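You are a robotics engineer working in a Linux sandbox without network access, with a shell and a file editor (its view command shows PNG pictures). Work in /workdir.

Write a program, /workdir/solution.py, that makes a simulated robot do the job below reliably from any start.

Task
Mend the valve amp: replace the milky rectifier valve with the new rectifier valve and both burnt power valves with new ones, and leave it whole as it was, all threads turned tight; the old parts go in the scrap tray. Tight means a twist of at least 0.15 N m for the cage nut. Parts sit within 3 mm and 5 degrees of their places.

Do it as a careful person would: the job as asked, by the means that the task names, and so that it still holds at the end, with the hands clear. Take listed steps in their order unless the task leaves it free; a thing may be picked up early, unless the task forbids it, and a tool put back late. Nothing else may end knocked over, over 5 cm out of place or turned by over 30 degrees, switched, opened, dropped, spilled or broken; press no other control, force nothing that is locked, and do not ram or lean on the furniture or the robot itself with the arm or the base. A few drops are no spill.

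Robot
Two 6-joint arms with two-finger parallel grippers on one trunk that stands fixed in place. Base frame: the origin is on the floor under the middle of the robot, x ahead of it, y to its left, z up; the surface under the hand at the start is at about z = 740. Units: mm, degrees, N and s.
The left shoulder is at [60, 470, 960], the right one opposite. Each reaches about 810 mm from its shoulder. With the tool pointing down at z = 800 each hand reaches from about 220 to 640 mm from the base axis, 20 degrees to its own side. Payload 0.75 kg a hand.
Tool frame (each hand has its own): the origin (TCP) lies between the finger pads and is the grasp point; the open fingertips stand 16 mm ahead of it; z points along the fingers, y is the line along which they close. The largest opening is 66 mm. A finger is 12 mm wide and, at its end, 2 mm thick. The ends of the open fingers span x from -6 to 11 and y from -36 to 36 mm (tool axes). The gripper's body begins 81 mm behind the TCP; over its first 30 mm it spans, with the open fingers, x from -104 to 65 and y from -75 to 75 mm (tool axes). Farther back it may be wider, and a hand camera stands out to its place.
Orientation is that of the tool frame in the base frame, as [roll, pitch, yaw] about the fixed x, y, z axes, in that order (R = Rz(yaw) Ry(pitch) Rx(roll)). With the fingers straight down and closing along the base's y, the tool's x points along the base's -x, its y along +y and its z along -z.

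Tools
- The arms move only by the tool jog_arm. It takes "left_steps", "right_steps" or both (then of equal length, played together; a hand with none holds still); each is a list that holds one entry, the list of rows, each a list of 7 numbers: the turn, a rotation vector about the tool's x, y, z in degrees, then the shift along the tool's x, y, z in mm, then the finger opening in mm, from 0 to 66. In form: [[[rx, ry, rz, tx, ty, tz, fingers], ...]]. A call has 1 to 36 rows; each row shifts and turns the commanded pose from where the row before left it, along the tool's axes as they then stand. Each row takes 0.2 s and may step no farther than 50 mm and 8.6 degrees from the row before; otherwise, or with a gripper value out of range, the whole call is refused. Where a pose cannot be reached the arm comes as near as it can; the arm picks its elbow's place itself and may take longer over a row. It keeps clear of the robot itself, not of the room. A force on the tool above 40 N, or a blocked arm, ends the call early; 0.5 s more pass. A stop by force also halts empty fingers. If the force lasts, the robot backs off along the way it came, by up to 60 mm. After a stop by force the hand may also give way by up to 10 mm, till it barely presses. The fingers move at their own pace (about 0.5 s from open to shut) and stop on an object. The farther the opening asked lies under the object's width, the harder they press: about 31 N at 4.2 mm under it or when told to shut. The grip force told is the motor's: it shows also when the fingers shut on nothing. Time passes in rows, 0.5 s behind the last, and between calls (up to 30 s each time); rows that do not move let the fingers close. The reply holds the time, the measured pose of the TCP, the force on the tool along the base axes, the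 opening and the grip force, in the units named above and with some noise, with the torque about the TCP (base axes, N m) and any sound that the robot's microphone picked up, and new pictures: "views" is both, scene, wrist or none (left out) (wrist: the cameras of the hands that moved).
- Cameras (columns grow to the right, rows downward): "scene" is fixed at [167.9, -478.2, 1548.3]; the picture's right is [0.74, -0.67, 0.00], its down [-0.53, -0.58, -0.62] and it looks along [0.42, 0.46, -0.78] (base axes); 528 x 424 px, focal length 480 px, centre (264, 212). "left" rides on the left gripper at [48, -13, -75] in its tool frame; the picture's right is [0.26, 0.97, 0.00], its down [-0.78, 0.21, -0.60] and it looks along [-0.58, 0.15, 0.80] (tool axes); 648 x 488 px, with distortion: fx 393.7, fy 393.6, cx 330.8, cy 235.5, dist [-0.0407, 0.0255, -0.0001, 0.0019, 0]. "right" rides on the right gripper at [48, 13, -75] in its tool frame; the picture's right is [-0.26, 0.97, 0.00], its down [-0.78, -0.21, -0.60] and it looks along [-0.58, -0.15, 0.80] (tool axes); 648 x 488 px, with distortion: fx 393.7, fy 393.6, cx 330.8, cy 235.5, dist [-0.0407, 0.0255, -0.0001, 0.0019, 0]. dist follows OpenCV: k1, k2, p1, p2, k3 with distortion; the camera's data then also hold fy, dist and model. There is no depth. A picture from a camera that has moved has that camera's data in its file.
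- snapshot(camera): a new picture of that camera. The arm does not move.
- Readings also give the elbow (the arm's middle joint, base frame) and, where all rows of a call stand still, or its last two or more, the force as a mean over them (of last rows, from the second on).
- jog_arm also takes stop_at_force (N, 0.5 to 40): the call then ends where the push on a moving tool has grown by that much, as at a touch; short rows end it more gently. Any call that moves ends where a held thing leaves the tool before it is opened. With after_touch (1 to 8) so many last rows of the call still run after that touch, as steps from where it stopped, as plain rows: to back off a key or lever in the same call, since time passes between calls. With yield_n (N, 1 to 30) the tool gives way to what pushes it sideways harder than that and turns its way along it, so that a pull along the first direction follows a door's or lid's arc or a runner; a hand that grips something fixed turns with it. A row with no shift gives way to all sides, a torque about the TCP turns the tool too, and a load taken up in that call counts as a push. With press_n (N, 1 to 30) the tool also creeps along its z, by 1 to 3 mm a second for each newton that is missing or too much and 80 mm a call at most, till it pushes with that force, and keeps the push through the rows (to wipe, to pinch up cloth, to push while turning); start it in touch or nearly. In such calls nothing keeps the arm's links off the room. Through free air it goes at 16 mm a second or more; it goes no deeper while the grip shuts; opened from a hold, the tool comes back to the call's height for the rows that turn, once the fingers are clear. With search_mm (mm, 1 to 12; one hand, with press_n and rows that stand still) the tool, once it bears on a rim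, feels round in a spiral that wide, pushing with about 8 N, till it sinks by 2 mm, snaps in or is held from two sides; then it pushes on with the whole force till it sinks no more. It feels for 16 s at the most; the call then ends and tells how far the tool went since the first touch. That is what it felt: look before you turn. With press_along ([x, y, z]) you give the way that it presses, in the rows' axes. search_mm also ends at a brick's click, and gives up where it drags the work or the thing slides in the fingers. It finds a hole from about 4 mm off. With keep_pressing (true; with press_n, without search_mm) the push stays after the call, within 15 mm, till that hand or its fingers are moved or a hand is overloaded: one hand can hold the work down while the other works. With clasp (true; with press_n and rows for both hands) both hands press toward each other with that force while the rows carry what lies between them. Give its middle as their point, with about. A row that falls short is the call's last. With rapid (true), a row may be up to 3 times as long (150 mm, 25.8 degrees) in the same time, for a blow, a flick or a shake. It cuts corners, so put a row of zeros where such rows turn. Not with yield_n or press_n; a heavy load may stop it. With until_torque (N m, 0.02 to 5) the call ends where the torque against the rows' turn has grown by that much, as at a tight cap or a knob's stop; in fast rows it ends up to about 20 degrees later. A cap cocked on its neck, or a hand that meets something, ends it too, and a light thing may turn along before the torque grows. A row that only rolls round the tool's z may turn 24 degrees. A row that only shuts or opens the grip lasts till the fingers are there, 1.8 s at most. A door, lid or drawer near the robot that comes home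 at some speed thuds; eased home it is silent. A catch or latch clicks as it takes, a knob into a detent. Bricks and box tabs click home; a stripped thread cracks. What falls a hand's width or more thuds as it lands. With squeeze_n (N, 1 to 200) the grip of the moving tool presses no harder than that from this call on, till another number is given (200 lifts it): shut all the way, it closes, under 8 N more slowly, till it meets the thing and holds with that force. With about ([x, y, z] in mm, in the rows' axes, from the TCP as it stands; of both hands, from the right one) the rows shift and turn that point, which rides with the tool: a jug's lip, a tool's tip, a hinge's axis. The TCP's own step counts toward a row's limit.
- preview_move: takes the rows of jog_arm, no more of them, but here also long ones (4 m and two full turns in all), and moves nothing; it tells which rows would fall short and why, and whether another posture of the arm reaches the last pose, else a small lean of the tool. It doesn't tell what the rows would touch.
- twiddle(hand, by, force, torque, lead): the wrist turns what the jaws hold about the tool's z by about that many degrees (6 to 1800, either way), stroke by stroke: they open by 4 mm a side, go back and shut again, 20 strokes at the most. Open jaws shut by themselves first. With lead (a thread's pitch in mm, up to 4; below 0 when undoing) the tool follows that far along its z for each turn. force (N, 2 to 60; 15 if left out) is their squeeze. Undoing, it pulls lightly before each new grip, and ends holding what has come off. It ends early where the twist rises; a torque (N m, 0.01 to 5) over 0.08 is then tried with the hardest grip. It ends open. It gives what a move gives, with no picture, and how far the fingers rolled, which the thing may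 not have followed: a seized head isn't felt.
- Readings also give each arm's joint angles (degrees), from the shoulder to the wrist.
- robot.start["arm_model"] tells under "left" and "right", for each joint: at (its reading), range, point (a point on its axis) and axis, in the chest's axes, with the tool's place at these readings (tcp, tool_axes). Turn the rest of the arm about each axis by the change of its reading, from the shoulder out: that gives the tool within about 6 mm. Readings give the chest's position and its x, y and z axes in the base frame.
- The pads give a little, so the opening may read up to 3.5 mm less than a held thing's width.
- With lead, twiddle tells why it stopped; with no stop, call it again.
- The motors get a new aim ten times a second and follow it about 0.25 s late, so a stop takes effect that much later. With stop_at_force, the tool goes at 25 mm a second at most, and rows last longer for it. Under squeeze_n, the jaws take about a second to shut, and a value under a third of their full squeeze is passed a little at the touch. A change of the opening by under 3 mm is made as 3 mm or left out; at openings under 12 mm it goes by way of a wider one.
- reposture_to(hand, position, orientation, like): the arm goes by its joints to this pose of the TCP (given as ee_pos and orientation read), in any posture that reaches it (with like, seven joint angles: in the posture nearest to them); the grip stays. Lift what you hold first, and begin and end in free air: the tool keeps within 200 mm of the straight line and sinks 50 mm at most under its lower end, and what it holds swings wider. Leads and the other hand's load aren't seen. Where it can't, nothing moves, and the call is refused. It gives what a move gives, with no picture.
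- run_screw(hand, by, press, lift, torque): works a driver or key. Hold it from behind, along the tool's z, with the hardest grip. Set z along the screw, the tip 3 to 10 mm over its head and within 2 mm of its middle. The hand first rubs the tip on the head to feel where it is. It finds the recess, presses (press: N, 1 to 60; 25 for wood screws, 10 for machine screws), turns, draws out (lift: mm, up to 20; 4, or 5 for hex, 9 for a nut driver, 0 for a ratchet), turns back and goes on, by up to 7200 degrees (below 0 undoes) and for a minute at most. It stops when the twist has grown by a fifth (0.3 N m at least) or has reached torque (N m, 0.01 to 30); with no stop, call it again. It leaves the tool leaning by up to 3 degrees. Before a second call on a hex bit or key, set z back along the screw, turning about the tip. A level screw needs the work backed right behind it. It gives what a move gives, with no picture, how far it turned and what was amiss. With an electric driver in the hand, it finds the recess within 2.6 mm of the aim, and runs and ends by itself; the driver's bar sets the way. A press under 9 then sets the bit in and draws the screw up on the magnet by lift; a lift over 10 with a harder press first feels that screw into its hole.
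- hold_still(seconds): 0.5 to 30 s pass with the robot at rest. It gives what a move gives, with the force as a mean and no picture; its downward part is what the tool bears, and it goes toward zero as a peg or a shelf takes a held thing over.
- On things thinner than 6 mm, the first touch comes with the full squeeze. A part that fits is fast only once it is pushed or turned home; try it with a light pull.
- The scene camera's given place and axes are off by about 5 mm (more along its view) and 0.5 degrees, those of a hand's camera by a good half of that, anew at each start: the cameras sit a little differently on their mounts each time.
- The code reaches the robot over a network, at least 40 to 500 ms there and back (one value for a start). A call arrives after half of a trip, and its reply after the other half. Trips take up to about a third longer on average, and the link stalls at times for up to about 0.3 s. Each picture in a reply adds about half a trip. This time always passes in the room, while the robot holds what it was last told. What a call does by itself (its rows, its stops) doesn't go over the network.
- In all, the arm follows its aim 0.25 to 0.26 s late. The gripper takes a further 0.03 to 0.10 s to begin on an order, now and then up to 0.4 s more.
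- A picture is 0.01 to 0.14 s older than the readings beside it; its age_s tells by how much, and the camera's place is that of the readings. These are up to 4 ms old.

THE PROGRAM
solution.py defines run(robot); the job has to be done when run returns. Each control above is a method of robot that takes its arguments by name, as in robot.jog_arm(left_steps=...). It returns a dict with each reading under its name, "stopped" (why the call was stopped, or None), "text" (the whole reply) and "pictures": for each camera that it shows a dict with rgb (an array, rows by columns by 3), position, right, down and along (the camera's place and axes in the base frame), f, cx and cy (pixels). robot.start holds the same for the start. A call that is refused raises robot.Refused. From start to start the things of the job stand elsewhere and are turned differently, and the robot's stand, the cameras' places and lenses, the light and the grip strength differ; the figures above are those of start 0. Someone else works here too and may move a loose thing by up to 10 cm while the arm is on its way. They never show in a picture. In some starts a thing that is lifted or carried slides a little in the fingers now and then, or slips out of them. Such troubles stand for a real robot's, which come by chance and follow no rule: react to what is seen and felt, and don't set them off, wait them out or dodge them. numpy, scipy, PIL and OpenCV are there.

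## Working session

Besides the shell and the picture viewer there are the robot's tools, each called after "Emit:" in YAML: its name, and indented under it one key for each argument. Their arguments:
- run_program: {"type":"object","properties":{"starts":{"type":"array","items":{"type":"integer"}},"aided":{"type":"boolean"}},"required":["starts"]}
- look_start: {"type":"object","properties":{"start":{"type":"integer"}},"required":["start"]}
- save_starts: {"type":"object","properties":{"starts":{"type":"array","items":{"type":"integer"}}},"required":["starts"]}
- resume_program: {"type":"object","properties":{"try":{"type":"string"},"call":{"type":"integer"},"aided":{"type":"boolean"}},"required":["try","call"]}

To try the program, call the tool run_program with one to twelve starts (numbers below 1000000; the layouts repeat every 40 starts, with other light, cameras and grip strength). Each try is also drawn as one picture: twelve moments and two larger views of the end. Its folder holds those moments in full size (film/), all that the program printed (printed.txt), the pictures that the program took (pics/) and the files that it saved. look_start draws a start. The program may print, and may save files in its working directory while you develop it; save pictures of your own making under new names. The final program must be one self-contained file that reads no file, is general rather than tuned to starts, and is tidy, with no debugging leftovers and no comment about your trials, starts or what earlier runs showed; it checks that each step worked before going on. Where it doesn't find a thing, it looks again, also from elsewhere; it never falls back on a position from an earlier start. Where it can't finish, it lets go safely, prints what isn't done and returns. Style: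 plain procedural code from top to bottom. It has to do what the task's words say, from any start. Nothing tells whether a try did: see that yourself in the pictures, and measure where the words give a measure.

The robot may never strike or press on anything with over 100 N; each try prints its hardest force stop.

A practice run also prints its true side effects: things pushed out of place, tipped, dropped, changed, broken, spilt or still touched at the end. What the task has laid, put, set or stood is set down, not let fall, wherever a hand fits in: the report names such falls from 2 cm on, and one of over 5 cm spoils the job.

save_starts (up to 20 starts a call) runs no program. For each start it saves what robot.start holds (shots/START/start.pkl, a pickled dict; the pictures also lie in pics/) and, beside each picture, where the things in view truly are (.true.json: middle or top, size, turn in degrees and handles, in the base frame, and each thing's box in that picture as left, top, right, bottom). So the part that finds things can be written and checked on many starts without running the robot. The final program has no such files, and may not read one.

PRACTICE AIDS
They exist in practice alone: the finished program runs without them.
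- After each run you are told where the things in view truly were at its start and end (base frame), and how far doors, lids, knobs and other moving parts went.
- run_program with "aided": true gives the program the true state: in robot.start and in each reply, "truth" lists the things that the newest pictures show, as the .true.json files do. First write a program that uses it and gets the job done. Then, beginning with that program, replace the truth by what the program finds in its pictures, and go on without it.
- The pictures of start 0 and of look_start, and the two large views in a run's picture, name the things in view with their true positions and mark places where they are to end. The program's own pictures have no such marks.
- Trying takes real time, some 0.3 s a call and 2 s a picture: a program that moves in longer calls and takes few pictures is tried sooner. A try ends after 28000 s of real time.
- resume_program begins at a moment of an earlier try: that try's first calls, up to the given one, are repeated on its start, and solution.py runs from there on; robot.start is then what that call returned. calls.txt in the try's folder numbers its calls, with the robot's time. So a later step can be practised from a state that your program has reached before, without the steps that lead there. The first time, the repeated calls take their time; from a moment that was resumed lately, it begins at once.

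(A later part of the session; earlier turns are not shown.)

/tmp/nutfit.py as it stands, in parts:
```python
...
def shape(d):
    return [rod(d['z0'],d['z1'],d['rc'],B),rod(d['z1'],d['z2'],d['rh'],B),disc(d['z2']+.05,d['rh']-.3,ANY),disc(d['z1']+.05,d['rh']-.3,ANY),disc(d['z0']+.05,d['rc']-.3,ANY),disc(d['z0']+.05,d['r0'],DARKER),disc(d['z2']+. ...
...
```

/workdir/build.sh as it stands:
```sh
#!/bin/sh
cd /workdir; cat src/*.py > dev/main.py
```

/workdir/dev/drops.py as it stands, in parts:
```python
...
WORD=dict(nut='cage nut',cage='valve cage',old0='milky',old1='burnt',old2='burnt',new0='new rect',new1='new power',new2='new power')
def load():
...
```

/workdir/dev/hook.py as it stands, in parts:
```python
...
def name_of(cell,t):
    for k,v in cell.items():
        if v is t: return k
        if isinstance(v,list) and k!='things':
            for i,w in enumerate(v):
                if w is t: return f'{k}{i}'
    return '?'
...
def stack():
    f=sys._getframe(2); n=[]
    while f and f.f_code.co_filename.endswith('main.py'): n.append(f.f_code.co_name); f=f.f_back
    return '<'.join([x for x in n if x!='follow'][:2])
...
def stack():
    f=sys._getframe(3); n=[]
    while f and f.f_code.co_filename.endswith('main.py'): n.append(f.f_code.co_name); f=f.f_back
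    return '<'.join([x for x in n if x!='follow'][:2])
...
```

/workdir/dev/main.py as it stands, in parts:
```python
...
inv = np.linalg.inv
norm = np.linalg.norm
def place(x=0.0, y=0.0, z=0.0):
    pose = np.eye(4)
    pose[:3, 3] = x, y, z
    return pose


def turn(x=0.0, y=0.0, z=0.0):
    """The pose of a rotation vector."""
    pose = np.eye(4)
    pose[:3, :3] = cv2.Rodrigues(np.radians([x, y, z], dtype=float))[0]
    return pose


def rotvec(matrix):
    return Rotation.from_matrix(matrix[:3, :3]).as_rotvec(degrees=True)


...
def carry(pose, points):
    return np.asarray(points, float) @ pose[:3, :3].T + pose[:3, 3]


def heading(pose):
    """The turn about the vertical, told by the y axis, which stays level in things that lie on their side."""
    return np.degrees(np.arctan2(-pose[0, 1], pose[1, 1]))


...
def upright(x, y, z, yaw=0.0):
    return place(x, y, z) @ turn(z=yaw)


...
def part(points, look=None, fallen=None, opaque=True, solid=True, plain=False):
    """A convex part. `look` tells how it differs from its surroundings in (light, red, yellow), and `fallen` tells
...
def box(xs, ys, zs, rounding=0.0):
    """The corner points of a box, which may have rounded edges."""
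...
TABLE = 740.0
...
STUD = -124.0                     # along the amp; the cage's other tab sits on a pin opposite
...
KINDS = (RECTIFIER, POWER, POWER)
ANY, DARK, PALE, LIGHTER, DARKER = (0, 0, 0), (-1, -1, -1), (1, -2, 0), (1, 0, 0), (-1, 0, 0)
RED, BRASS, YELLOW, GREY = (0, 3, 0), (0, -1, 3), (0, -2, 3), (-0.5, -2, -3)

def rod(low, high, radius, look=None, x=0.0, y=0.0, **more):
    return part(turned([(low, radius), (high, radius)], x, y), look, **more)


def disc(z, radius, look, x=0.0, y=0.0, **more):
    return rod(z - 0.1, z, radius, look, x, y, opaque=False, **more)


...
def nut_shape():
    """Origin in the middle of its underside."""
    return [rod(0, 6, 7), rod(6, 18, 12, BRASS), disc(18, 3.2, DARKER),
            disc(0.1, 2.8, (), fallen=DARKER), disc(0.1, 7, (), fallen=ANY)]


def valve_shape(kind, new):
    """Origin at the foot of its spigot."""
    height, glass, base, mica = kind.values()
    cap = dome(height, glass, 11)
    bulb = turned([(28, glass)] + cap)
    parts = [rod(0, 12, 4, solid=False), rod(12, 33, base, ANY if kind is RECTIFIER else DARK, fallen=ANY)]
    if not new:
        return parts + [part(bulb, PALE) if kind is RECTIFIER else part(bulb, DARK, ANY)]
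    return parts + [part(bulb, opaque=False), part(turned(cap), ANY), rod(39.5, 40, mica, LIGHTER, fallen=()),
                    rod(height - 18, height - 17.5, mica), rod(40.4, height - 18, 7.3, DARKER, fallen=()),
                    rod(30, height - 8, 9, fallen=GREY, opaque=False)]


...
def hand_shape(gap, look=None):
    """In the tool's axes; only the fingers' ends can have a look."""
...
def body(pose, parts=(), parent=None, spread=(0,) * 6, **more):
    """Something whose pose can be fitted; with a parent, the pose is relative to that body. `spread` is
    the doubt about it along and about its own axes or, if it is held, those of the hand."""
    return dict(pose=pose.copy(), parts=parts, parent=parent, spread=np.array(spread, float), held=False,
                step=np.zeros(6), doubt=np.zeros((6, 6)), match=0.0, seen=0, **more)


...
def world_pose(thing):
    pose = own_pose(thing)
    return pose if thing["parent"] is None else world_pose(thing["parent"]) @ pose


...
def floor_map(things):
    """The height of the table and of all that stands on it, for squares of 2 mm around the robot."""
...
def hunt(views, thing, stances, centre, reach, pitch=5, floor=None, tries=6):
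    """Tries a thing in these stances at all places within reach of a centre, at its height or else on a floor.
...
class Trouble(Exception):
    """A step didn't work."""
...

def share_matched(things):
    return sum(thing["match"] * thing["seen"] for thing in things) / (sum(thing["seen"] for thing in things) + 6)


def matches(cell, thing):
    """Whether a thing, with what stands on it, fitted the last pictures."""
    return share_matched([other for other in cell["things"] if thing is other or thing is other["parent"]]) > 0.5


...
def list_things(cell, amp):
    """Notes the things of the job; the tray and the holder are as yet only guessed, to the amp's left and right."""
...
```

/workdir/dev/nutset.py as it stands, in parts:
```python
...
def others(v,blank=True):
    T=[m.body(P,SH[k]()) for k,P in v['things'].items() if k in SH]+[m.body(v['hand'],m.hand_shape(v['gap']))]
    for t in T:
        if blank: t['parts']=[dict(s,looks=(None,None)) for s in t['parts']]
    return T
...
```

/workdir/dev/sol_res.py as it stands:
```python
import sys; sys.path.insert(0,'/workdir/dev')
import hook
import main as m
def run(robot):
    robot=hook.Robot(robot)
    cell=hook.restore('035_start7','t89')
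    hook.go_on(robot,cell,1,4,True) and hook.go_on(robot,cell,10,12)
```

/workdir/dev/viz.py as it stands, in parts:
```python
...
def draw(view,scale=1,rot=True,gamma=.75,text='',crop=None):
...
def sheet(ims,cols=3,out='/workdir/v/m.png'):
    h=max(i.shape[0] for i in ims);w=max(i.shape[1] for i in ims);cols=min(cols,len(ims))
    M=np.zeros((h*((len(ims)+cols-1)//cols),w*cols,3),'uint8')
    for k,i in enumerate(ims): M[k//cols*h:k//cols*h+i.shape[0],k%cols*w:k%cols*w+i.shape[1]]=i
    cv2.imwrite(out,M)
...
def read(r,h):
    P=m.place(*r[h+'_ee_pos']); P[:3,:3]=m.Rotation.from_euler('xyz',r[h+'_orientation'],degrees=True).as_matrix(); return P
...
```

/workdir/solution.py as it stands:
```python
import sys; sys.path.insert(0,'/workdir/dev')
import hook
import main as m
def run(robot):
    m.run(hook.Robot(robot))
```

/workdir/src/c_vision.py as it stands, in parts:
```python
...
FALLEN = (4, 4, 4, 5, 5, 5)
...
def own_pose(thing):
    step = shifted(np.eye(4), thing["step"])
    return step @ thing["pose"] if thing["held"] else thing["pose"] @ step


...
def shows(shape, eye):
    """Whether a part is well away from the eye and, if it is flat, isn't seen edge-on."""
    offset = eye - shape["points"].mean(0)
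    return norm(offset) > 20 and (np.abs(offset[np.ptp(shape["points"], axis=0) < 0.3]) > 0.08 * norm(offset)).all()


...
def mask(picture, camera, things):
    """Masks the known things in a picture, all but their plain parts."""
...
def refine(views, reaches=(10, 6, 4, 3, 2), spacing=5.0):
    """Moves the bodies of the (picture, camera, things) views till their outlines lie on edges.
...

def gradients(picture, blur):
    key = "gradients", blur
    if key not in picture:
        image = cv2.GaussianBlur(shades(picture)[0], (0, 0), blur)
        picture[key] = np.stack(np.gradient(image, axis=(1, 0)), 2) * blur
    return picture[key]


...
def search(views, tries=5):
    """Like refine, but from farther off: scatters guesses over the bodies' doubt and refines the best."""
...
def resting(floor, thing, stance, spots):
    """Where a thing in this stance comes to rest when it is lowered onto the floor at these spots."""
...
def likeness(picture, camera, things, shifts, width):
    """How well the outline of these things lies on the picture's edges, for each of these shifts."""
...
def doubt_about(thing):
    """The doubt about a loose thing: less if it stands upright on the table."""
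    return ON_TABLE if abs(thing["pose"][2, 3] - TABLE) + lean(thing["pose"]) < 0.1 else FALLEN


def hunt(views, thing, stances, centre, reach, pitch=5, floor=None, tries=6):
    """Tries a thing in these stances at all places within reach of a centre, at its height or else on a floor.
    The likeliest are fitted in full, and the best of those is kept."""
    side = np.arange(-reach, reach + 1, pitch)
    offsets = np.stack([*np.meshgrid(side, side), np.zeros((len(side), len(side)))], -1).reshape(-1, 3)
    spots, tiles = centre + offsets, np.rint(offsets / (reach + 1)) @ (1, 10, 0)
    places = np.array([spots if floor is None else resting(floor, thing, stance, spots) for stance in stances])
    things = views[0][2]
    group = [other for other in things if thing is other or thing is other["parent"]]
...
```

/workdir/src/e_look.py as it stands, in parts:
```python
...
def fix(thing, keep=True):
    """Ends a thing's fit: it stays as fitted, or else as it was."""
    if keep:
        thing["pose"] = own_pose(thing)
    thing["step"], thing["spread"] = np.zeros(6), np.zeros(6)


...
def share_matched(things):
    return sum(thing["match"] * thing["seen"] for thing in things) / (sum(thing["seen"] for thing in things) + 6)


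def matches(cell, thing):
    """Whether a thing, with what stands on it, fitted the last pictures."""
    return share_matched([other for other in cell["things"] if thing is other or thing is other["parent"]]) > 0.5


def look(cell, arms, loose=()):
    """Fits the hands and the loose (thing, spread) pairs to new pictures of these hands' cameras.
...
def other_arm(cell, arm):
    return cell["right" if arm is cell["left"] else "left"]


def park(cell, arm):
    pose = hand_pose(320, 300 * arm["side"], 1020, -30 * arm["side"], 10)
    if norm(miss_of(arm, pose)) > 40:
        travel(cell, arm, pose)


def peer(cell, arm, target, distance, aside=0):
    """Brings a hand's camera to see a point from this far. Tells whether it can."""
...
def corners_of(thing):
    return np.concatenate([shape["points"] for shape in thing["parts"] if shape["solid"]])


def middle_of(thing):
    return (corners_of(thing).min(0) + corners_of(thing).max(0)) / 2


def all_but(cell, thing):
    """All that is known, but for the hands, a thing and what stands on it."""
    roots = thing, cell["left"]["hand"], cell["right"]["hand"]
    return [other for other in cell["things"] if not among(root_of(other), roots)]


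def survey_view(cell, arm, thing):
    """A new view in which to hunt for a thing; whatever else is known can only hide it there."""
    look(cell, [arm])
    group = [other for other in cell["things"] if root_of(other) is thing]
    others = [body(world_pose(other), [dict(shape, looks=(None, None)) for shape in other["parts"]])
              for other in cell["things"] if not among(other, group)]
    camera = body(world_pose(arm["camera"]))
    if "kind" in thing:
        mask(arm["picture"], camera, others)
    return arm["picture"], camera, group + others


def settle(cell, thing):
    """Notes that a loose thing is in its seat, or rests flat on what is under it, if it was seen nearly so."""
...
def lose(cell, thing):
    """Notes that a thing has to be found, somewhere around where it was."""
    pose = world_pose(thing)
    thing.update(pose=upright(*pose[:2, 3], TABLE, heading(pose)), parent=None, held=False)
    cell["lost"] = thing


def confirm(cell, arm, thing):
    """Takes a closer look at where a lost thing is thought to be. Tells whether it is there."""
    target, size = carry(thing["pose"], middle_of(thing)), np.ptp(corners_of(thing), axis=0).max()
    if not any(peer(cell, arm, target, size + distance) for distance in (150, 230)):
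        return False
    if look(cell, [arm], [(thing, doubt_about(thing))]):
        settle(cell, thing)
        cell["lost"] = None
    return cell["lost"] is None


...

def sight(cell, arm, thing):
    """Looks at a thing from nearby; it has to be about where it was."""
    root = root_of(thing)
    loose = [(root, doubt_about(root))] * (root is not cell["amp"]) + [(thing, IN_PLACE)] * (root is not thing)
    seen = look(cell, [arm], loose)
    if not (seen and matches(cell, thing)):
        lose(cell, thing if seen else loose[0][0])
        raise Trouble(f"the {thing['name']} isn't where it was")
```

```bash
cd /workdir; python3 - <<'E'
p='src/b_shapes.py'; s=open(p).read()
a=s.index("    return [rod(0, 6, 7), rod(6, 18, 12, BRASS)"); b=s.index("def valve_shape")
s=s[:a]+'''    faces = [disc(z + 0.05, radius - 0.2, ANY) for z, radius in ((0, 8), (6, 12), (18, 12))]
    return [rod(0, 6, 8, BRASS), rod(6, 18, 12, BRASS), disc(0.05, 3.1, DARKER), disc(18.05, 3.1, ANY, fallen=DARKER), *faces]


'''+s[b:]
s=s.replace("(0, 3, 0), (0, -1, 3), (0, -2, 3)","(0, 3, 0), (0, 0, 4), (0, -2, 3)")
open(p,'w').write(s)
E
./build.sh; cat > /tmp/nuthunt.py <<'E'
import sys,pickle,time,numpy as np,cv2,collections; sys.path.insert(0,'/workdir/dev')
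import main as m, viz, nutset as ns
from main import *
np.set_printoptions(precision=1,suppress=True,linewidth=220)
V=pickle.load(open('dev/nutset.pkl','rb')); NP=pickle.load(open('/tmp/nutP.pkl','rb'))
stances=[turn(z=yaw)@turn(y=t)@place(0,0,-9) for t in (0,90,-90,180) for yaw in ([0] if t%180==0 else range(-90,90,20))]
def test(vs,P,reach=18,pitch=3):
    nut=body(np.eye(4),nut_shape()); views=[(ns.pic(v),body(v['cam']),[nut]+ns.others(v)) for v in vs]
    floor=floor_map([t for t in views[0][2][1:-1]])
    t=time.time(); hunt(views,nut,stances,carry(P,(0,0,9))+(4,-5,0),reach,pitch,floor)
    Q=world_pose(nut)
    print(vs[0]['run'],[v['call'] for v in vs],'dist',[int(norm(v['cam'][:3,3]-P[:3,3])) for v in vs],'err',carry(Q,(0,0,9))-carry(P,(0,0,9)),'axis %.0f'%np.degrees(np.arccos(np.clip(Q[:3,2]@P[:3,2],-1,1))),'%.2f/%d'%(nut['match'],nut['seen']),'%.1fs'%(time.time()-t),flush=True)
W=[v for v in V if v['run']=='039_start7' and v['call'] in (97,99,101,131,139,141,149,151,159)]
for v in W: test([v],NP)
test(W[1:3],NP)
for run in ('038_start24','038_start26','040_start27','038_start19'):
    for v in V:
        if v['run']==run and 'nut' in v['things'] and v['things']['nut'][2,3]<742 and v['gap']>30 and v['arm']=='right' and v['caller'] in('sight',):
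            c=carry(inv(v['cam'])@v['things']['nut'],(0,0,9))
            if 130<c[2]<300 and abs(c[:2]).max()<.3*c[2]: test([v],v['things']['nut'])
E
python3 /tmp/nuthunt.py
```

```text
039_start7 [97] dist [189] err [-1.2 -0.2 -0. ] axis 4 0.84/93 2.1s
039_start7 [99] dist [361] err [-1.4 -0.6  1.8] axis 6 0.73/48 1.8s
039_start7 [101] dist [250] err [ 0.1 -0.8  0.5] axis 3 0.85/62 1.9s
039_start7 [131] dist [161] err [ 0.  -0.1 -0. ] axis 0 0.82/93 2.1s
039_start7 [139] dist [186] err [ 0.1 -0.4  0.3] axis 2 0.95/88 2.0s
039_start7 [141] dist [162] err [ 0.   0.3 -0.1] axis 1 0.93/95 2.1s
039_start7 [149] dist [187] err [ 0.4 -0.3 -0.2] axis 1 0.95/83 2.0s
039_start7 [151] dist [159] err [ 0.1  0.4 -0. ] axis 1 0.94/98 2.1s
039_start7 [159] dist [187] err [ 0.2 -0.3  0.2] axis 2 0.96/83 2.0s
039_start7 [99, 101] dist [361, 250] err [ 0.4 -0.4 -0.1] axis 2 0.86/110 3.8s
038_start26 [338] dist [143] err [-0.1 -0.2  0. ] axis 0 0.91/122 2.3s
038_start19 [335] dist [141] err [-0.3 -0.1  0. ] axis 0 0.97/128 2.3s
```

```bash
cd /workdir; cat dev/seektest.py; cat /tmp/two.sh
```

```text
import sys,time,pickle; sys.path.insert(0,'/workdir/dev')
import drops, viz, main as m; from main import *
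def shape_of(n):
    if n[:3] in('old','new'): return valve_shape(KINDS[int(n[3])],n[:3]=='new')
    return getattr(m,n+'_shape')()
def mid(n): return (0,0,KINDS[int(n[3])]['height']/2) if n[:3] in('old','new') else (0,0,9 if n=='nut' else 60)
def stances_of(n):
    if n=='nut': return [np.eye(4),turn(y=180)]+[turn(z=a)@turn(y=90) for a in range(0,360,30)]
    if n=='cage': return [turn(z=a) for a in range(-90,90,8)]+[turn(z=a)@turn(y=90) for a in range(0,360,8)]
    return [np.eye(4)]+[turn(z=a)@turn(y=t) for t in (93,115,70) for a in range(0,360,10 if t==93 else 15)]
T=pickle.load(open('/workdir/dev/truefit3.pkl','rb'))
D=drops.load()
def scene(r):
    things=dict(r['things'])
    for o in D:
        if o['file'][:12]==r['file'][:12] and o['file']<r['file']: things[o['name']]=T[o['file']]
    for k in range(3):
        n=f'old{k}'
        if n not in things and n!=r['name']:
            c=[t for tl in r['truth'] for t in tl if drops.WORD[n] in t['name'] and abs(t['centre'][0]-537)<12 and abs(t['centre'][1]-230-38*(1-k))<14]
            if c: things[n]=r['W']@place(*c[0]['centre'])@turn(z=c[0]['yaw']+90)@turn(y=93)@inv(place(*mid(n)))
    return [body(p,[dict(s,looks=(None,None)) for s in shape_of(k)],name=k) for k,p in things.items() if k not in('left','right','?')]
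def test(r):
    n=r['name']; known=scene(r)
    for v in r['views']: v['picture']=dict(v['picture'])
    thing=body(place(*r['at'][:2,3],TABLE+40),shape_of(n),spread=(4,4,4,6,6,6*(n=='cage')))
    views=[(v['picture'],body(v['camera']),[thing,body(v['hand'],hand_shape(v['gap']))]+known) for v in r['views']][:3]
    if n[:3] in('old','new'):
        for p,c,t in views: mask(p,c,t[1:])
    t=time.time(); hunt(views,thing,[s@inv(place(*mid(n))) for s in stances_of(n)],240,5,floor_map(known),8)
    P=inv(r['W'])@own_pose(thing); e=carry(P,mid(n))-r['t']['centre']
    ang=np.degrees(np.arccos(np.clip(own_pose(thing)[:3,2]@T[r['file']][:3,2],-1,1)))
    print(r['file'],n,len(views),'err',e,'ang',round(ang),r['t']['tilt'],f"{thing['match']:.2f}/{thing['seen']} {time.time()-t:.0f}s",'' if norm(e)<6 and ang<12 else 'BAD',flush=True)
    return views,thing
if __name__=='__main__':
    for r in D[int(sys.argv[1])::int(sys.argv[2])]:
        if len(sys.argv)>3 and not any(w in r['file']+r['name'] for w in sys.argv[3:]): continue
        views,thing=test(r); key=r['file'].replace('/','_')[:-4]
        pickle.dump(own_pose(thing),open(f'/tmp/fit_{key}.pkl','wb'))
        viz.sheet([viz.draw(v,text=key) for v in views],3,f'/tmp/fit_{key}.png')
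        for v in views:
            for k in list(v[0]):
                if not isinstance(k,str) or k=='shades': del v[0][k]
export OMP_NUM_THREADS=1 OPENBLAS_NUM_THREADS=1; f=$1; shift; (timeout 570 python3 $f 0 2 "$@" > /tmp/s0.txt 2>&1 &  timeout 570 python3 $f 1 2 "$@" > /tmp/s1.txt 2>&1; wait); cat /tmp/s0.txt /tmp/s1.txt | sort -k2,2
```

```bash
cd /workdir; python3 - <<'E'
p='src/c_vision.py'; s=open(p).read()
a=s.index("def hunt(")
s=s[:a]+'''def hunt(views, thing, stances, centre, reach, pitch, floor=None, guesses=()):
    """Tries a thing in these stances at all places within reach of a centre, at its height or else on a floor.
    The likeliest poses and the guessed ones are fitted in full, and the best of those is kept."""
    side = np.arange(-reach, reach + 1, pitch)
    offsets = np.stack([*np.meshgrid(side, side), np.zeros((len(side), len(side)))], -1).reshape(-1, 3)
    spots, tiles = centre + offsets, np.rint(offsets / max(reach + 1, 60)) @ (1, 10, 0)
    places = np.array([spots if floor is None else resting(floor, thing, stance, spots) for stance in stances])
    bodies = views[0][2] + [camera for _, camera, _ in views]
    group = [other for other in bodies if thing is other or thing is other["parent"]]
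    merits = np.zeros(places.shape[:2])
    for tile in np.unique(tiles):
        for row, stance, near in zip(merits, stances, places[:, tiles == tile]):
            thing["pose"], thing["step"] = place(*near.mean(0)) @ stance, np.zeros(6)
            for picture, camera, _ in views:
                row[tiles == tile] += likeness(picture, camera, group, near - near.mean(0), pitch // 2 * 2 + 3)
    poses, results = list(guesses), []
    for _ in range(6):
        k, n = np.unravel_index(merits.argmax(), merits.shape)
        alike = [norm(rotvec(inv(stances[k]) @ stance)) < 25 for stance in stances]
        merits[np.ix_(alike, norm(spots - spots[n], axis=1) < 4 * pitch)] = -np.inf
        poses.append(place(*places[k, n]) @ stances[k])
    for thing["pose"] in poses:
        thing["spread"] = np.array(doubt_about(thing), float)
        for other in bodies:
            other["step"] = np.zeros(6)
        search(views, 3)
        merit = sum((other["match"] - 0.3) * other["seen"] for other in group) - 100 * (thing["seen"] < 10)
        results.append((merit, [dict(other) for other in bodies]))
    for other, state in zip(bodies, max(results, key=lambda result: result[0])[1]):
        other.update(state)
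    refine(views, (3, 2))
'''
s=s.replace('''    for thing["pose"] in poses:
        thing["spread"] = np.array(doubt_about(thing), float)
''','''    for pose in poses:
        thing["pose"] = pose
        thing["spread"] = np.array(doubt_about(thing), float)
''')
open(p,'w').write(s)

p='src/e_look.py'; s=open(p).read()
s=s.replace('''camera = body(world_pose(arm["camera"]))''','''camera = body(world_pose(arm["camera"]), spread=(1.5, 1.5, 1.5, 0, 0, 0))''')
a=s.index("def confirm("); b=s.index("def sight(")
s=s[:a]+'''def seek(cell, views, thing, centre, reach, pitch):
    """Hunts for a thing in its seat and in all the ways that it can rest around a point. Tells whether it shows."""
    stances = [turn(z=heading(thing["pose"]) + yaw) @ turn(y=tilt) @ place(*-middle_of(thing)) for tilt in thing["tilts"]
               for yaw in ([0] if thing["round"] and tilt % 180 == 0 else range(-90, 90, thing["yaw_step"]))]
    guesses = [world_pose(each) for each in (thing, thing["seat"]) if each]
    hunt(views, thing, stances, centre, reach, pitch, floor_map(all_but(cell, thing)), guesses)
    fix(thing)
    return matches(cell, thing)


def confirm(cell, arm, thing):
    """Takes a closer look at where a lost thing is thought to be. Tells whether it is there."""
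    target, size = carry(thing["pose"], middle_of(thing)), np.ptp(corners_of(thing), axis=0).max()
    if not any(peer(cell, arm, target, size + distance) for distance in (150, 230)):
        return False
    seek(cell, [survey_view(cell, arm, thing)], thing, target, 15, 3)
    return look(cell, [arm], [(thing, doubt_about(thing))])


def find(cell, thing):
    """Seeks a thing ever farther around where it was, with one hand's camera and then the other's."""
    lose(cell, thing)
    last, views = thing["pose"], []
    for arm in thing["arm"], other_arm(cell, thing["arm"]):
        park(cell, other_arm(cell, arm))
        for x, y, aside in ((0, 0, 0), (0, 0, -50), (0, 0, 50), (-150, 0, 0), (0, 150, 0), (0, -150, 0),
                            (-150, 150, 0), (-150, -150, 0), (120, 0, 0)):
            target, thing["pose"] = carry(last, (0, 0, 30)) + (x, y, 0), last
            if peer(cell, arm, target, 380, aside):
                views = [survey_view(cell, arm, thing)] + views[:2]
                if seek(cell, views, thing, target, 140, 5) and confirm(cell, arm, thing):
                    cell["lost"] = None
                    return settle(cell, thing)
    raise Trouble(f"the {thing['name']} wasn't found")


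'''+s[b:]
open(p,'w').write(s)
E
./build.sh; cat > dev/seektest.py <<'E'
import sys,time,pickle; sys.path.insert(0,'/workdir/dev')
import drops, viz, main as m; from main import *
def shape_of(n):
    if n[:3] in('old','new'): return valve_shape(KINDS[int(n[3])],n[:3]=='new')
    return getattr(m,n+'_shape')()
def mid(n): return (0,0,KINDS[int(n[3])]['height']/2) if n[:3] in('old','new') else (0,0,9 if n=='nut' else 60)
T=pickle.load(open('/workdir/dev/truefit3.pkl','rb'))
D=drops.load()
def scene(r):
    things=dict(r['things'])
    for o in D:
        if o['file'][:12]==r['file'][:12] and o['file']<r['file']: things[o['name']]=T[o['file']]
    for k in range(3):
        n=f'old{k}'
        if n not in things and n!=r['name']:
            c=[t for tl in r['truth'] for t in tl if drops.WORD[n] in t['name'] and abs(t['centre'][0]-537)<12 and abs(t['centre'][1]-230-38*(1-k))<14]
            if c: things[n]=r['W']@place(*c[0]['centre'])@turn(z=c[0]['yaw']+90)@turn(y=93)@inv(place(*mid(n)))
    return [body(p,[dict(s,looks=(None,None)) for s in shape_of(k)],name=k) for k,p in things.items() if k not in('left','right','?')]
def test(r,count,sp):
    n=r['name']; known=scene(r)
    for v in r['views']: v['picture']=dict(v['picture'])
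    cell=dict(left=dict(hand=None),right=dict(hand=None),things=[]); amp=body(r['amp'])
    cell['left']['side']=1; m.list_things(cell,amp)
    thing=cell[n] if n in cell else cell[n[:3]][int(n[3])]
    cell['holder']['pose']=r['things']['holder']
    thing.update(pose=upright(*r['at'][:2,3],TABLE,heading(r['at'])),parent=None); cell['things']=known+[thing]
    views=[(v['picture'],body(v['camera'],spread=(sp,sp,sp,0,0,0)),[thing,body(v['hand'],hand_shape(v['gap']))]+known) for v in r['views']][:count]
    if n[:3] in('old','new'):
        for p,c,t in views: mask(p,c,t[1:])
    t=time.time(); ok=seek(cell,views,thing,thing['pose'][:3,3]+(0,0,30),140,5)
    P=inv(r['W'])@own_pose(thing); e=carry(P,mid(n))-r['t']['centre']
    ang=np.degrees(np.arccos(np.clip(own_pose(thing)[:3,2]@T[r['file']][:3,2],-1,1)))
    d=norm(np.array(r['t']['centre'][:2])-carry(inv(r['W']),r['at'][:3,3])[:2])
    return views,f"| d{d:.0f} err {norm(e):.0f}/{ang:.0f} {share_matched([thing]):.2f}/{thing['seen']} {time.time()-t:.0f}s "+('' if norm(e)<8 and ang<14 else 'BAD')+('' if ok else ' no')
if __name__=='__main__':
    for r in D[int(sys.argv[1])::int(sys.argv[2])]:
        if len(sys.argv)>3 and not any(w in r['file']+r['name'] for w in sys.argv[3:]): continue
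        out=[]
        for count,sp in ((1,1.5),(2,0),(2,1.5)):
            views,txt=test(r,count,sp); out.append(txt)
        print(r['file'],r['name'],r['t']['tilt'],*out,flush=True); key=r['file'].replace('/','_')[:-4]
        viz.sheet([viz.draw(v,text=key) for v in views],3,f'/tmp/fit_{key}.png')
        for v in r['views']: v['picture']=None
E
sh /tmp/two.sh dev/seektest.py nut cage
```

```text
036_start13/drop_8.pkl cage 3 | d5 err 1/0 0.85/185 7s  | d5 err 0/0 0.87/345 12s  | d5 err 0/0 0.87/345 11s 
036_start14/drop_8.pkl cage 0 | d46 err 2/0 0.96/176 7s  | d46 err 2/0 0.96/341 12s  | d46 err 1/0 0.97/342 10s 
036_start15/drop_8.pkl cage 0 | d13 err 1/0 0.91/170 6s  | d13 err 1/0 0.93/336 11s  | d13 err 1/0 0.95/337 10s 
036_start16/drop_8.pkl cage 90 | d156 err 240/176 0.42/143 7s BAD no | d156 err 19/179 0.46/259 12s BAD no | d156 err 19/179 0.47/262 10s BAD no
036_start17/drop_8.pkl cage 0 | d11 err 2/0 0.93/175 6s  | d11 err 2/0 0.96/350 10s  | d11 err 2/0 0.96/352 9s 
036_start2/drop_8.pkl cage 0 | d40 err 1/0 0.94/172 7s  | d40 err 1/0 0.88/333 11s  | d40 err 1/0 0.90/334 9s 
036_start3/drop_8.pkl cage 0 | d50 err 3/0 0.80/180 7s  | d50 err 3/0 0.88/356 11s  | d50 err 3/0 0.88/355 10s 
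036_start4/drop_8.pkl cage 90 | d231 err 288/92 0.56/252 7s BAD | d231 err 289/92 0.42/382 12s BAD no | d231 err 288/92 0.43/384 11s BAD no
036_start13/drop_0.pkl nut 180 | d44 err 119/89 0.43/59 2s BAD no | d44 err 1/0 0.80/39 3s  | d44 err 2/0 0.80/39 2s 
036_start14/drop_0.pkl nut 0 | d1 err 3/178 0.58/49 2s BAD | d1 err 2/1 0.72/82 3s  | d1 err 2/1 0.72/82 2s 
036_start15/drop_0.pkl nut 90 | d229 err 336/6 0.42/47 2s BAD no | d229 err 316/6 0.38/97 3s BAD no | d229 err 316/5 0.37/96 2s BAD no
036_start16/drop_0.pkl nut 180 | d35 err 120/1 0.32/83 2s BAD no | d35 err 4/178 0.72/44 3s BAD | d35 err 2/1 0.80/38 2s 
036_start17/drop_0.pkl nut 180 | d39 err 140/92 0.34/37 2s BAD no | d39 err 1/1 0.74/41 3s  | d39 err 2/1 0.76/40 2s 
036_start2/drop_0.pkl nut 0 | d71 err 2/2 0.85/41 2s  | d71 err 1/5 0.80/85 3s  | d71 err 2/4 0.84/85 2s 
036_start3/drop_0.pkl nut 0 | d4 err 9/3 0.83/46 2s BAD | d4 err 7/178 0.75/115 3s BAD | d4 err 7/178 0.76/115 2s BAD
036_start4/drop_0.pkl nut 0 | d2 err 2/2 0.60/41 2s  | d2 err 2/2 0.73/82 3s  | d2 err 2/2 0.73/82 2s 
```

```bash
cd /workdir; cat > /tmp/st.py <<'E'
import sys; sys.path.insert(0,'/workdir/dev')
import seektest as st, viz, main as m
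ims=[]
for key,count in (('036_start4/drop_8',1),('036_start16/drop_8',2),('036_start3/drop_0',2)):
    r=[r for r in st.D if key in r['file']][0]
    views,txt=st.test(r,count,1.5); print(key,txt)
    t=views[0][2][0]
    ims+=[viz.draw(v,text=key) if 'drop_8' in key else viz.draw(v,5,crop=(m.carry(m.world_pose(t),(0,0,9)),488),text=key) for v in views]
viz.sheet(ims,2)
E
python3 /tmp/st.py
```

```text
036_start4/drop_8 | d231 err 288/92 0.56/252 7s BAD
036_start16/drop_8 | d156 err 19/179 0.47/262 13s BAD no
036_start3/drop_0 | d4 err 7/178 0.76/115 5s BAD
```

View /workdir/v/m.png

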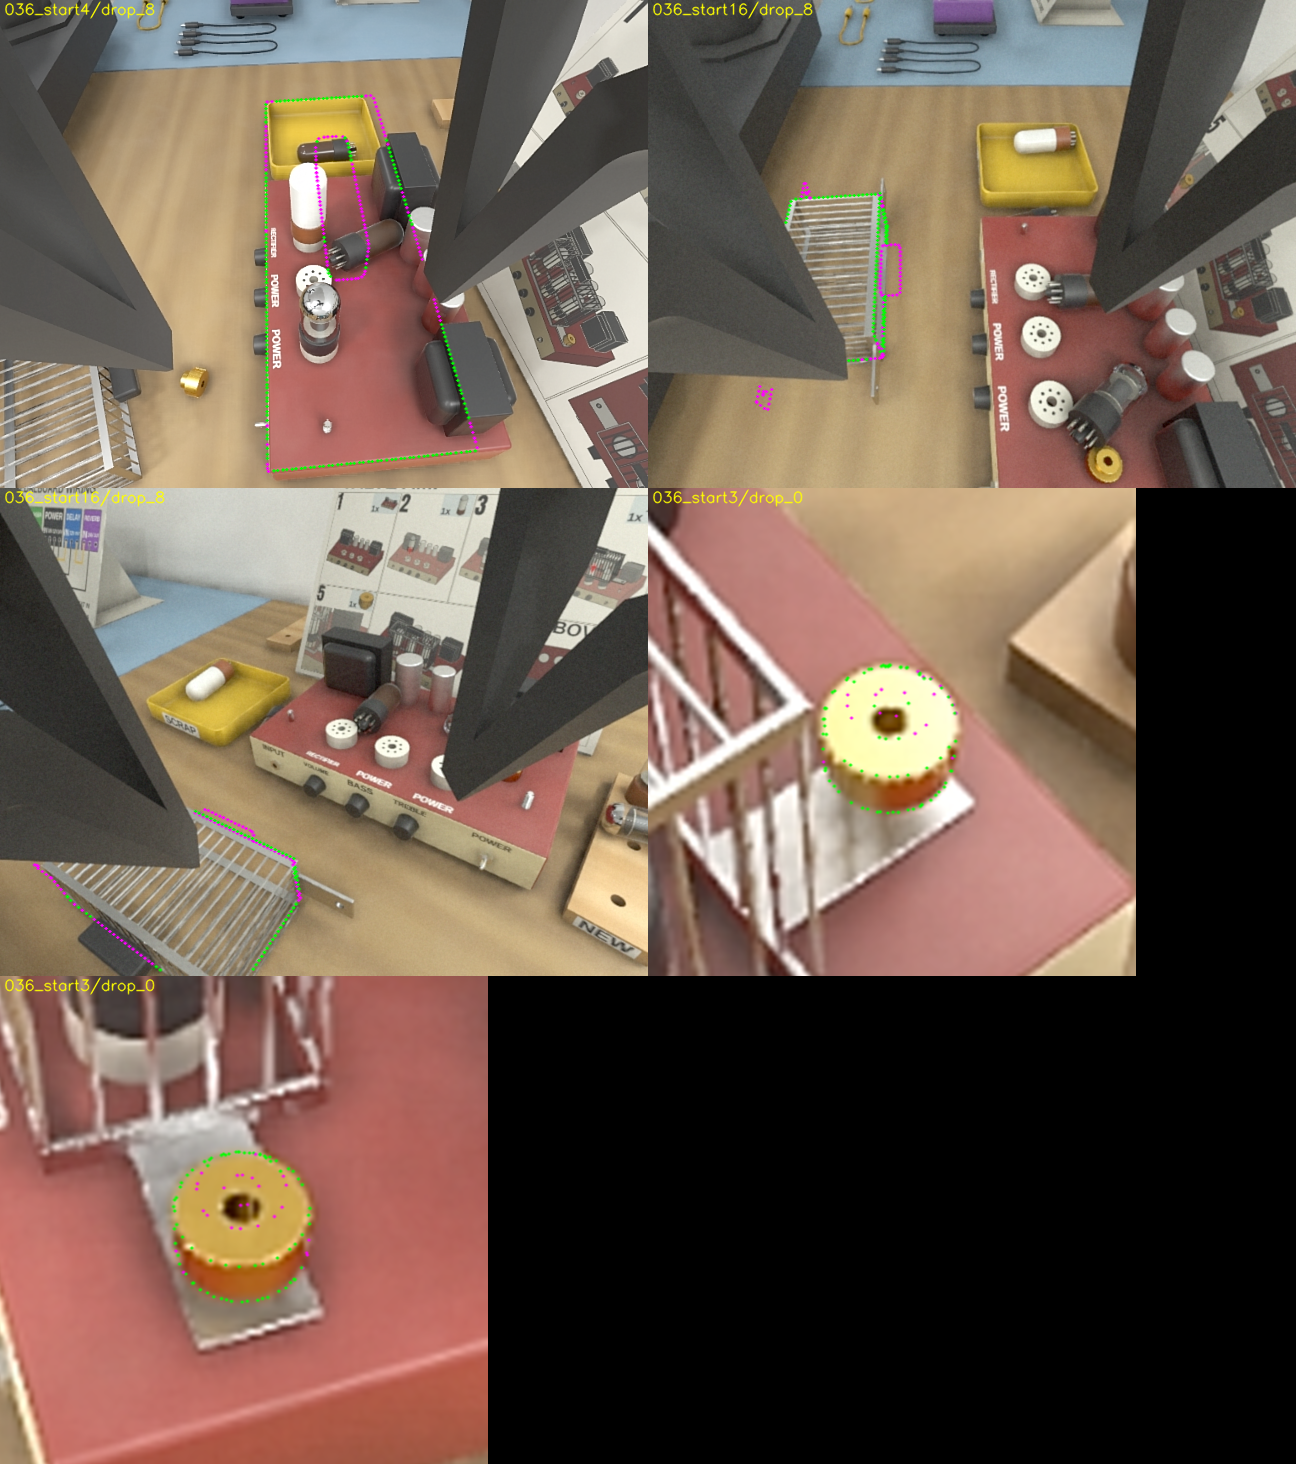

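```bash
cd /workdir; python3 - <<'E'
p='src/c_vision.py'; s=open(p).read()
s=s.replace('''        merit = sum((other["match"] - 0.3) * other["seen"] for other in group) - 100 * (thing["seen"] < 10)
        results.append((merit, [dict(other) for other in bodies]))
''','''        results.append((share_matched(group, 25), [dict(other) for other in bodies]))
''')
s=s.replace('''def gradients(picture, blur):''','''def share_matched(things, caution=6):
    """The share of their outlines that matches; a short outline counts for less."""
    return sum(thing["match"] * thing["seen"] for thing in things) / (sum(thing["seen"] for thing in things) + caution)


def gradients(picture, blur):''')
open(p,'w').write(s)
p='src/e_look.py'; s=open(p).read()
a=s.index("def share_matched("); b=s.index("def matches(")
s=s[:a]+s[b:]
open(p,'w').write(s)
E
./build.sh; cat > /tmp/cagel.py <<'E'
import sys; sys.path.insert(0,'/workdir/dev')
import seektest as st, viz, main as m
from main import *
ims=[]
def mk(look,top=ANY,tab=PALE):
    parts = [part(box((-28.5, 28.5), (-87.5, 87.5), (0, 99)), fallen=look), part(box((-6.7, 6.7), (-30, 30), (100, 120), 3), DARK),
             part(box((-29.1, 29.1), (-88.1, 88.1), (100.1, 100.2)), ANY, fallen=top, opaque=False)]
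    for side in (-1, 1):
        parts += [part(box((-12, 12), (80 * side, 135 * side), (2.8, 2.9)), PALE,tab), disc(2.9, 3.3, DARKER, y=side * STUD)]
    return parts
for key in ('036_start4/drop_8','036_start16/drop_8'):
    r=[r for r in st.D if key in r['file']][0]; known=st.scene(r)
    for name,sh in (('pale',mk(PALE)),('any',mk(ANY,ANY,ANY)),('grey',mk((0,-1,-3),ANY,ANY)),('grey2',mk((.3,-2,-4),ANY,(.3,-2,-4)))):
        t=body(st.T[r['file']],sh,spread=FALLEN)
        views=[(v['picture'],body(v['camera'],spread=(1,1,1,0,0,0)),[t,body(v['hand'],hand_shape(v['gap']))]+known) for v in r['views']]
        refine(views,(5,3,2)); print(key,name,'%.2f/%d'%(t['match'],t['seen']),t['step'].round(1),carry(world_pose(t),(0,0,60)).round())
        if name=='any': ims+=[viz.draw(v,1.5,crop=(carry(world_pose(t),(0,0,60)),432),text=key) for v in views[:3]]
viz.sheet(ims,3)
E
python3 /tmp/cagel.py
```

```text
036_start4/drop_8 pale 0.78/60 [ 0.1 -0.2 -0.4 -0.2  0.1  0.3] [276. -98. 768.]
036_start4/drop_8 any 0.78/60 [ 0.1 -0.7 -0.2 -0.1  0.1  0. ] [276. -98. 768.]
036_start4/drop_8 grey 0.71/60 [ 0.1 -0.2 -0.1  0.1  0.1  0.5] [276. -98. 768.]
036_start4/drop_8 grey2 0.76/60 [ 0.1 -0.4 -0.2 -0.1  0.1  0.2] [276. -98. 768.]
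036_start16/drop_8 pale 0.63/251 [-0.6 -2.1  0.5  0.3 -0.   0.5] [291.  34. 770.]
036_start16/drop_8 any 0.69/256 [ 0.8 -0.2  0.5  0.3 -0.1  1. ] [292.  32. 769.]
036_start16/drop_8 grey 0.75/251 [-0.3  1.4  0.4  0.1 -0.3 -2.2] [292.  30. 770.]
036_start16/drop_8 grey2 0.66/252 [-0.3  1.1  0.4  0.1 -0.4 -1.9] [292.  30. 770.]
```

View /workdir/v/m.png

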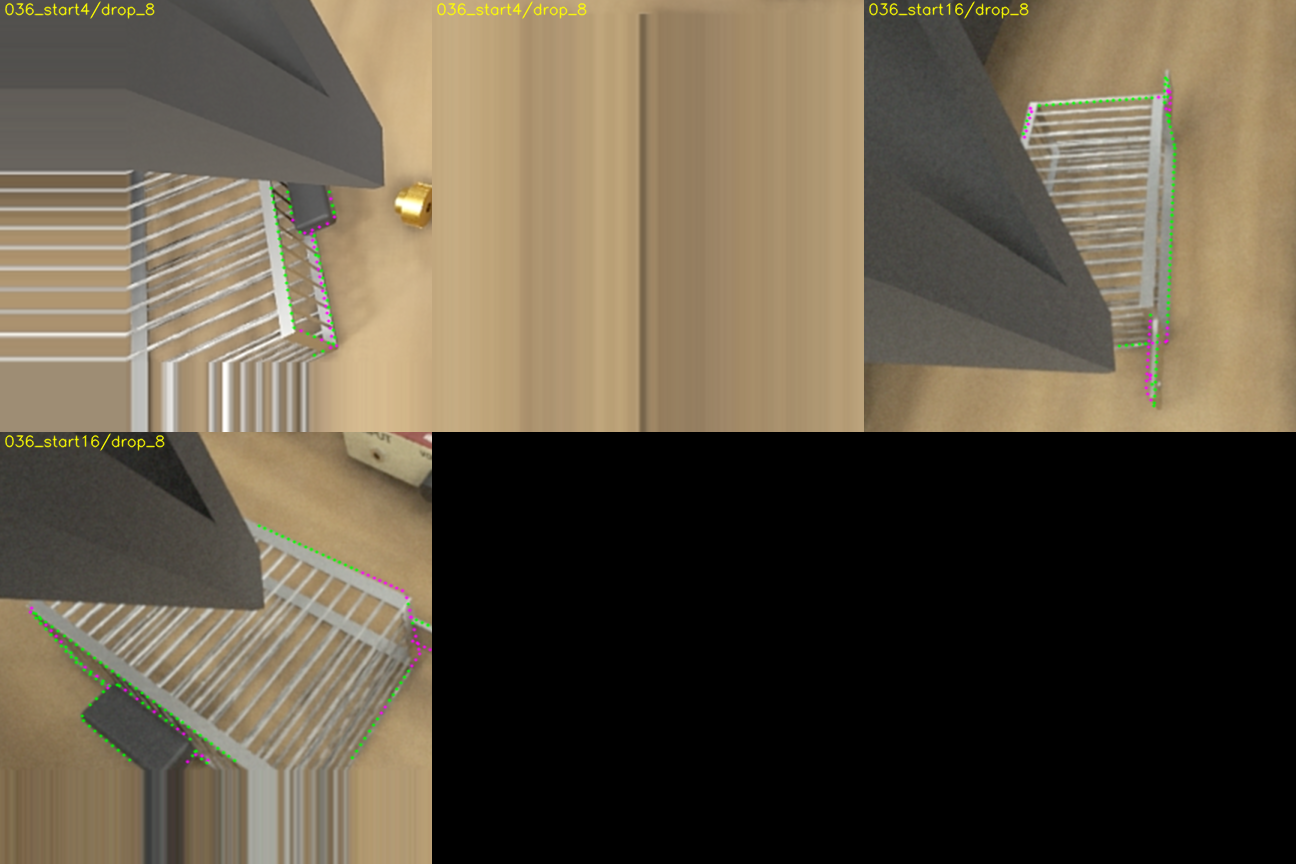

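```bash
cd /workdir; sed -i 's/for count,sp in ((1,1.5),(2,0),(2,1.5)):/for count,sp in ((1,1.5),(3,1.5)):/' dev/seektest.py; sh /tmp/two.sh dev/seektest.py
```

```text
036_start13/drop_8.pkl cage 3 | d5 err 1/0 0.85/185 7s  | d5 err 0/0 0.87/345 12s 
036_start14/drop_8.pkl cage 0 | d46 err 2/0 0.96/176 8s  | d46 err 2/0 0.96/506 19s 
036_start15/drop_8.pkl cage 0 | d13 err 1/0 0.91/170 7s  | d13 err 2/0 0.94/491 19s 
036_start16/drop_8.pkl cage 90 | d156 err 240/176 0.42/143 7s BAD no | d156 err 19/179 0.47/262 12s BAD no
036_start17/drop_8.pkl cage 0 | d11 err 2/0 0.93/175 6s  | d11 err 3/0 0.96/511 17s 
036_start2/drop_8.pkl cage 0 | d40 err 1/0 0.94/172 8s  | d40 err 1/0 0.91/500 20s 
036_start3/drop_8.pkl cage 0 | d50 err 3/0 0.80/180 6s  | d50 err 4/0 0.88/506 19s 
036_start4/drop_8.pkl cage 90 | d231 err 288/92 0.56/252 7s BAD | d231 err 288/92 0.43/384 13s BAD no
036_start14/drop_5.pkl new0 92 | d75 err 86/114 0.46/37 3s BAD no | d75 err 86/114 0.46/37 1s BAD no
036_start15/drop_5.pkl new0 93 | d43 err 3/2 0.52/52 3s  | d43 err 2/2 0.54/110 5s 
036_start16/drop_5.pkl new0 0 | d3 err 3/0 0.82/66 3s  | d3 err 2/0 0.81/111 5s 
036_start17/drop_5.pkl new0 0 | d5 err 6/0 0.69/50 3s  | d5 err 5/0 0.77/161 8s 
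036_start4/drop_5.pkl new0 0 | d2 err 1/1 0.77/45 3s  | d2 err 5/0 0.83/152 8s 
036_start14/drop_6.pkl new1 94 | d57 err 3/14 0.54/39 3s  | d57 err 9/153 0.48/126 9s BAD no
036_start15/drop_6.pkl new1 0 | d57 err 2/2 0.65/55 4s  | d57 err 2/1 0.74/149 9s 
036_start16/drop_6.pkl new1 92 | d193 err 147/174 0.36/57 4s BAD no | d193 err 268/41 0.40/64 5s BAD no
036_start2/drop_6.pkl new1 94 | d55 err 5/172 0.49/46 3s BAD no | d55 err 2/1 0.53/125 9s 
036_start3/drop_6.pkl new1 94 | d90 err 214/76 0.42/44 4s BAD no | d90 err 9/9 0.47/117 8s BAD no
036_start4/drop_6.pkl new1 0 | d5 err 3/1 0.69/43 4s  | d5 err 3/1 0.80/132 9s 
036_start13/drop_7.pkl new2 115 | d98 err 183/154 0.47/47 4s BAD no | d98 err 24/115 0.34/143 9s BAD no
036_start14/drop_7.pkl new2 93 | d55 err 4/2 0.52/42 4s  | d55 err 4/4 0.55/116 9s 
036_start16/drop_7.pkl new2 97 | d38 err 139/128 0.51/47 4s BAD | d38 err 2/2 0.50/60 5s  no
036_start17/drop_7.pkl new2 94 | d72 err 3/6 0.45/45 3s  no | d72 err 3/3 0.44/76 5s  no
036_start2/drop_7.pkl new2 93 | d46 err 1/0 0.49/39 4s  no | d46 err 1/1 0.52/98 8s 
036_start3/drop_7.pkl new2 0 | d7 err 3/2 0.69/43 4s  | d7 err 4/2 0.75/128 9s 
036_start13/drop_0.pkl nut 180 | d44 err 119/89 0.43/59 2s BAD no | d44 err 2/1 0.78/73 5s 
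036_start14/drop_0.pkl nut 0 | d1 err 3/178 0.58/49 2s BAD | d1 err 2/1 0.80/124 6s 
036_start15/drop_0.pkl nut 90 | d229 err 336/6 0.42/47 3s BAD no | d229 err 392/90 0.41/114 7s BAD no
036_start16/drop_0.pkl nut 180 | d35 err 120/1 0.32/83 2s BAD no | d35 err 2/2 0.84/71 5s 
036_start17/drop_0.pkl nut 180 | d39 err 140/92 0.34/37 2s BAD no | d39 err 2/1 0.81/68 5s 
036_start2/drop_0.pkl nut 0 | d71 err 2/2 0.85/41 3s  | d71 err 2/4 0.82/125 6s 
036_start3/drop_0.pkl nut 0 | d4 err 9/3 0.83/46 2s BAD | d4 err 3/3 0.88/137 5s 
036_start4/drop_0.pkl nut 0 | d2 err 2/2 0.60/41 2s  | d2 err 2/2 0.78/124 6s 
036_start13/drop_2.pkl old0 92 | d71 err 13/3 0.57/34 2s BAD | d71 err 2/0 0.81/74 3s 
036_start14/drop_2.pkl old0 92 | d81 err 2/0 0.78/38 2s  | d81 err 1/1 0.80/65 3s 
036_start15/drop_2.pkl old0 92 | d106 err 4/10 0.43/41 2s  no | d106 err 3/8 0.74/79 3s 
036_start16/drop_2.pkl old0 93 | d22 err 3/2 0.77/44 2s  | d22 err 3/3 0.83/129 6s 
036_start17/drop_2.pkl old0 92 | d75 err 2/2 0.81/44 2s  | d75 err 1/1 0.90/94 3s 
036_start2/drop_2.pkl old0 93 | d116 err 2/8 0.60/38 2s  | d116 err 3/1 0.87/77 3s 
036_start3/drop_2.pkl old0 93 | d31 err 13/2 0.55/46 2s BAD | d31 err 4/3 0.80/134 6s 
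036_start4/drop_2.pkl old0 0 | d65 err 2/0 0.63/13 2s  | d65 err 1/0 0.79/33 4s 
036_start15/drop_3.pkl old1 93 | d54 err 2/11 0.51/39 2s  | d54 err 1/2 0.88/77 3s 
036_start16/drop_3.pkl old1 94 | d63 err 6/6 0.60/29 2s  | d63 err 8/172 0.50/51 3s BAD
036_start3/drop_3.pkl old1 92 | d13 err 7/4 0.47/41 2s  no | d13 err 7/4 0.47/41 1s  no
036_start4/drop_3.pkl old1 93 | d37 err 125/127 0.50/44 2s BAD no | d37 err 125/127 0.50/44 1s BAD no
036_start13/drop_4.pkl old2 93 | d48 err 36/168 0.53/39 2s BAD | d48 err 2/3 0.59/77 3s 
036_start14/drop_4.pkl old2 92 | d73 err 164/56 0.48/37 2s BAD no | d73 err 164/56 0.48/37 1s BAD no
036_start15/drop_4.pkl old2 92 | d41 err 69/44 0.77/25 2s BAD | d41 err 18/2 0.53/66 3s BAD
036_start16/drop_4.pkl old2 94 | d84 err 42/20 0.45/39 2s BAD no | d84 err 9/4 0.49/82 3s BAD no
036_start17/drop_4.pkl old2 93 | d83 err 1/173 0.41/34 2s BAD no | d83 err 5/4 0.58/69 3s 
036_start2/drop_4.pkl old2 93 | d50 err 59/94 0.50/18 2s BAD no | d50 err 59/94 0.50/18 1s BAD no
036_start3/drop_4.pkl old2 94 | d84 err 134/15 0.47/32 2s BAD no | d84 err 134/15 0.47/32 1s BAD no
```

```bash
cd /workdir; python3 - <<'E'
p='src/e_look.py'; s=open(p).read()
s=s.replace('''def matches(cell, thing):''','''def matches(cell, thing, share=0.5):''').replace('''thing is other["parent"]]) > 0.5''','''thing is other["parent"]]) > share''')
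s=s.replace('''rest around a point. Tells whether it shows."""''','''rest around a point. Tells whether it may be there."""''').replace('''    fix(thing)
    return matches(cell, thing)''','''    fix(thing)
    return matches(cell, thing, 0.4)''')
open(p,'w').write(s)
p='dev/hook.py'; s=open(p).read()
s=s.replace("        if v is t: return k\n","        if v is t and k!='lost': return k\n")
open(p,'w').write(s)
E
./build.sh; cp dev/sol_res.py solution.py
```

```text
(no output)
```

Emit:
resume_program:
  try: "035_start7"
  call: 89
  aided: true

```text
start 7: the program ran to its end; ended at 612 s after 157 calls; force stops 0; side effects: none; picture: runs/041_start7/film.png
truly, at the start (base frame, mm): valve cage middle [501.0, -50.0, 854.0], turned -90.0 degrees; new rectifier valve middle [538.0, -300.0, 789.0], turned -92.0 degrees; new power valve middle [474.0, -297.0, 785.0], turned -92.0 degrees; new power valve middle [410.0, -295.0, 785.0], turned -92.0 degrees; cage nut middle [501.0, -174.0, 806.0], turned -90.0 degrees; milky rectifier valve middle [501.0, 7.0, 841.0], turned -90.0 degrees; burnt power valve middle [501.0, -50.0, 837.0], turned -90.0 degrees; burnt power valve middle [501.0, -107.0, 837.0], turned -90.0 degrees; scrap tray top [537.0, 230.0, 744.0], turned -90.0 degrees; valve holder middle [474.0, -297.0, 748.0], turned -92.0 degrees; tailpiece spacer middle [472.0, -385.0, 746.0], turned -90.0 degrees; valve amplifier middle [540.0, -50.0, 800.0], turned -90.0 degrees; thumb nut middle [527.0, -385.0, 748.0], turned -90.0 degrees; thumbwheel middle [472.0, -440.0, 746.0], turned -90.0 degrees; thumb nut middle [527.0, -440.0, 748.0], turned -90.0 degrees; tone knob middle [582.0, -385.0, 750.0], turned -90.0 degrees
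truly, at the end (base frame, mm): valve cage middle [501.0, -49.0, 854.0], turned -90.0 degrees; new rectifier valve middle [538.0, -300.0, 789.0], turned -92.0 degrees; new power valve middle [474.0, -297.0, 785.0], turned -92.0 degrees; new power valve middle [410.0, -295.0, 785.0], turned -92.0 degrees; cage nut middle [499.0, -174.0, 812.0], turned 158.0 degrees; milky rectifier valve middle [501.0, 7.0, 841.0], turned -90.0 degrees; burnt power valve middle [500.0, -50.0, 837.0], turned -90.0 degrees; burnt power valve middle [500.0, -107.0, 837.0], turned -90.0 degrees; scrap tray top [537.0, 230.0, 744.0], turned -90.0 degrees; valve holder middle [474.0, -297.0, 748.0], turned -92.0 degrees; valve amplifier middle [539.0, -50.0, 800.0], turned -90.0 degrees; thumb nut middle [527.0, -385.0, 748.0], turned -90.0 degrees; thumb nut middle [527.0, -440.0, 748.0], turned -90.0 degrees; leaflet middle [795.0, -148.0, 873.0], turned -97.0 degrees; volume knob middle [582.0, -440.0, 750.0], turned -90.0 degrees; power plug middle [310.0, 515.0, 746.0], turned 80.0 degrees
```

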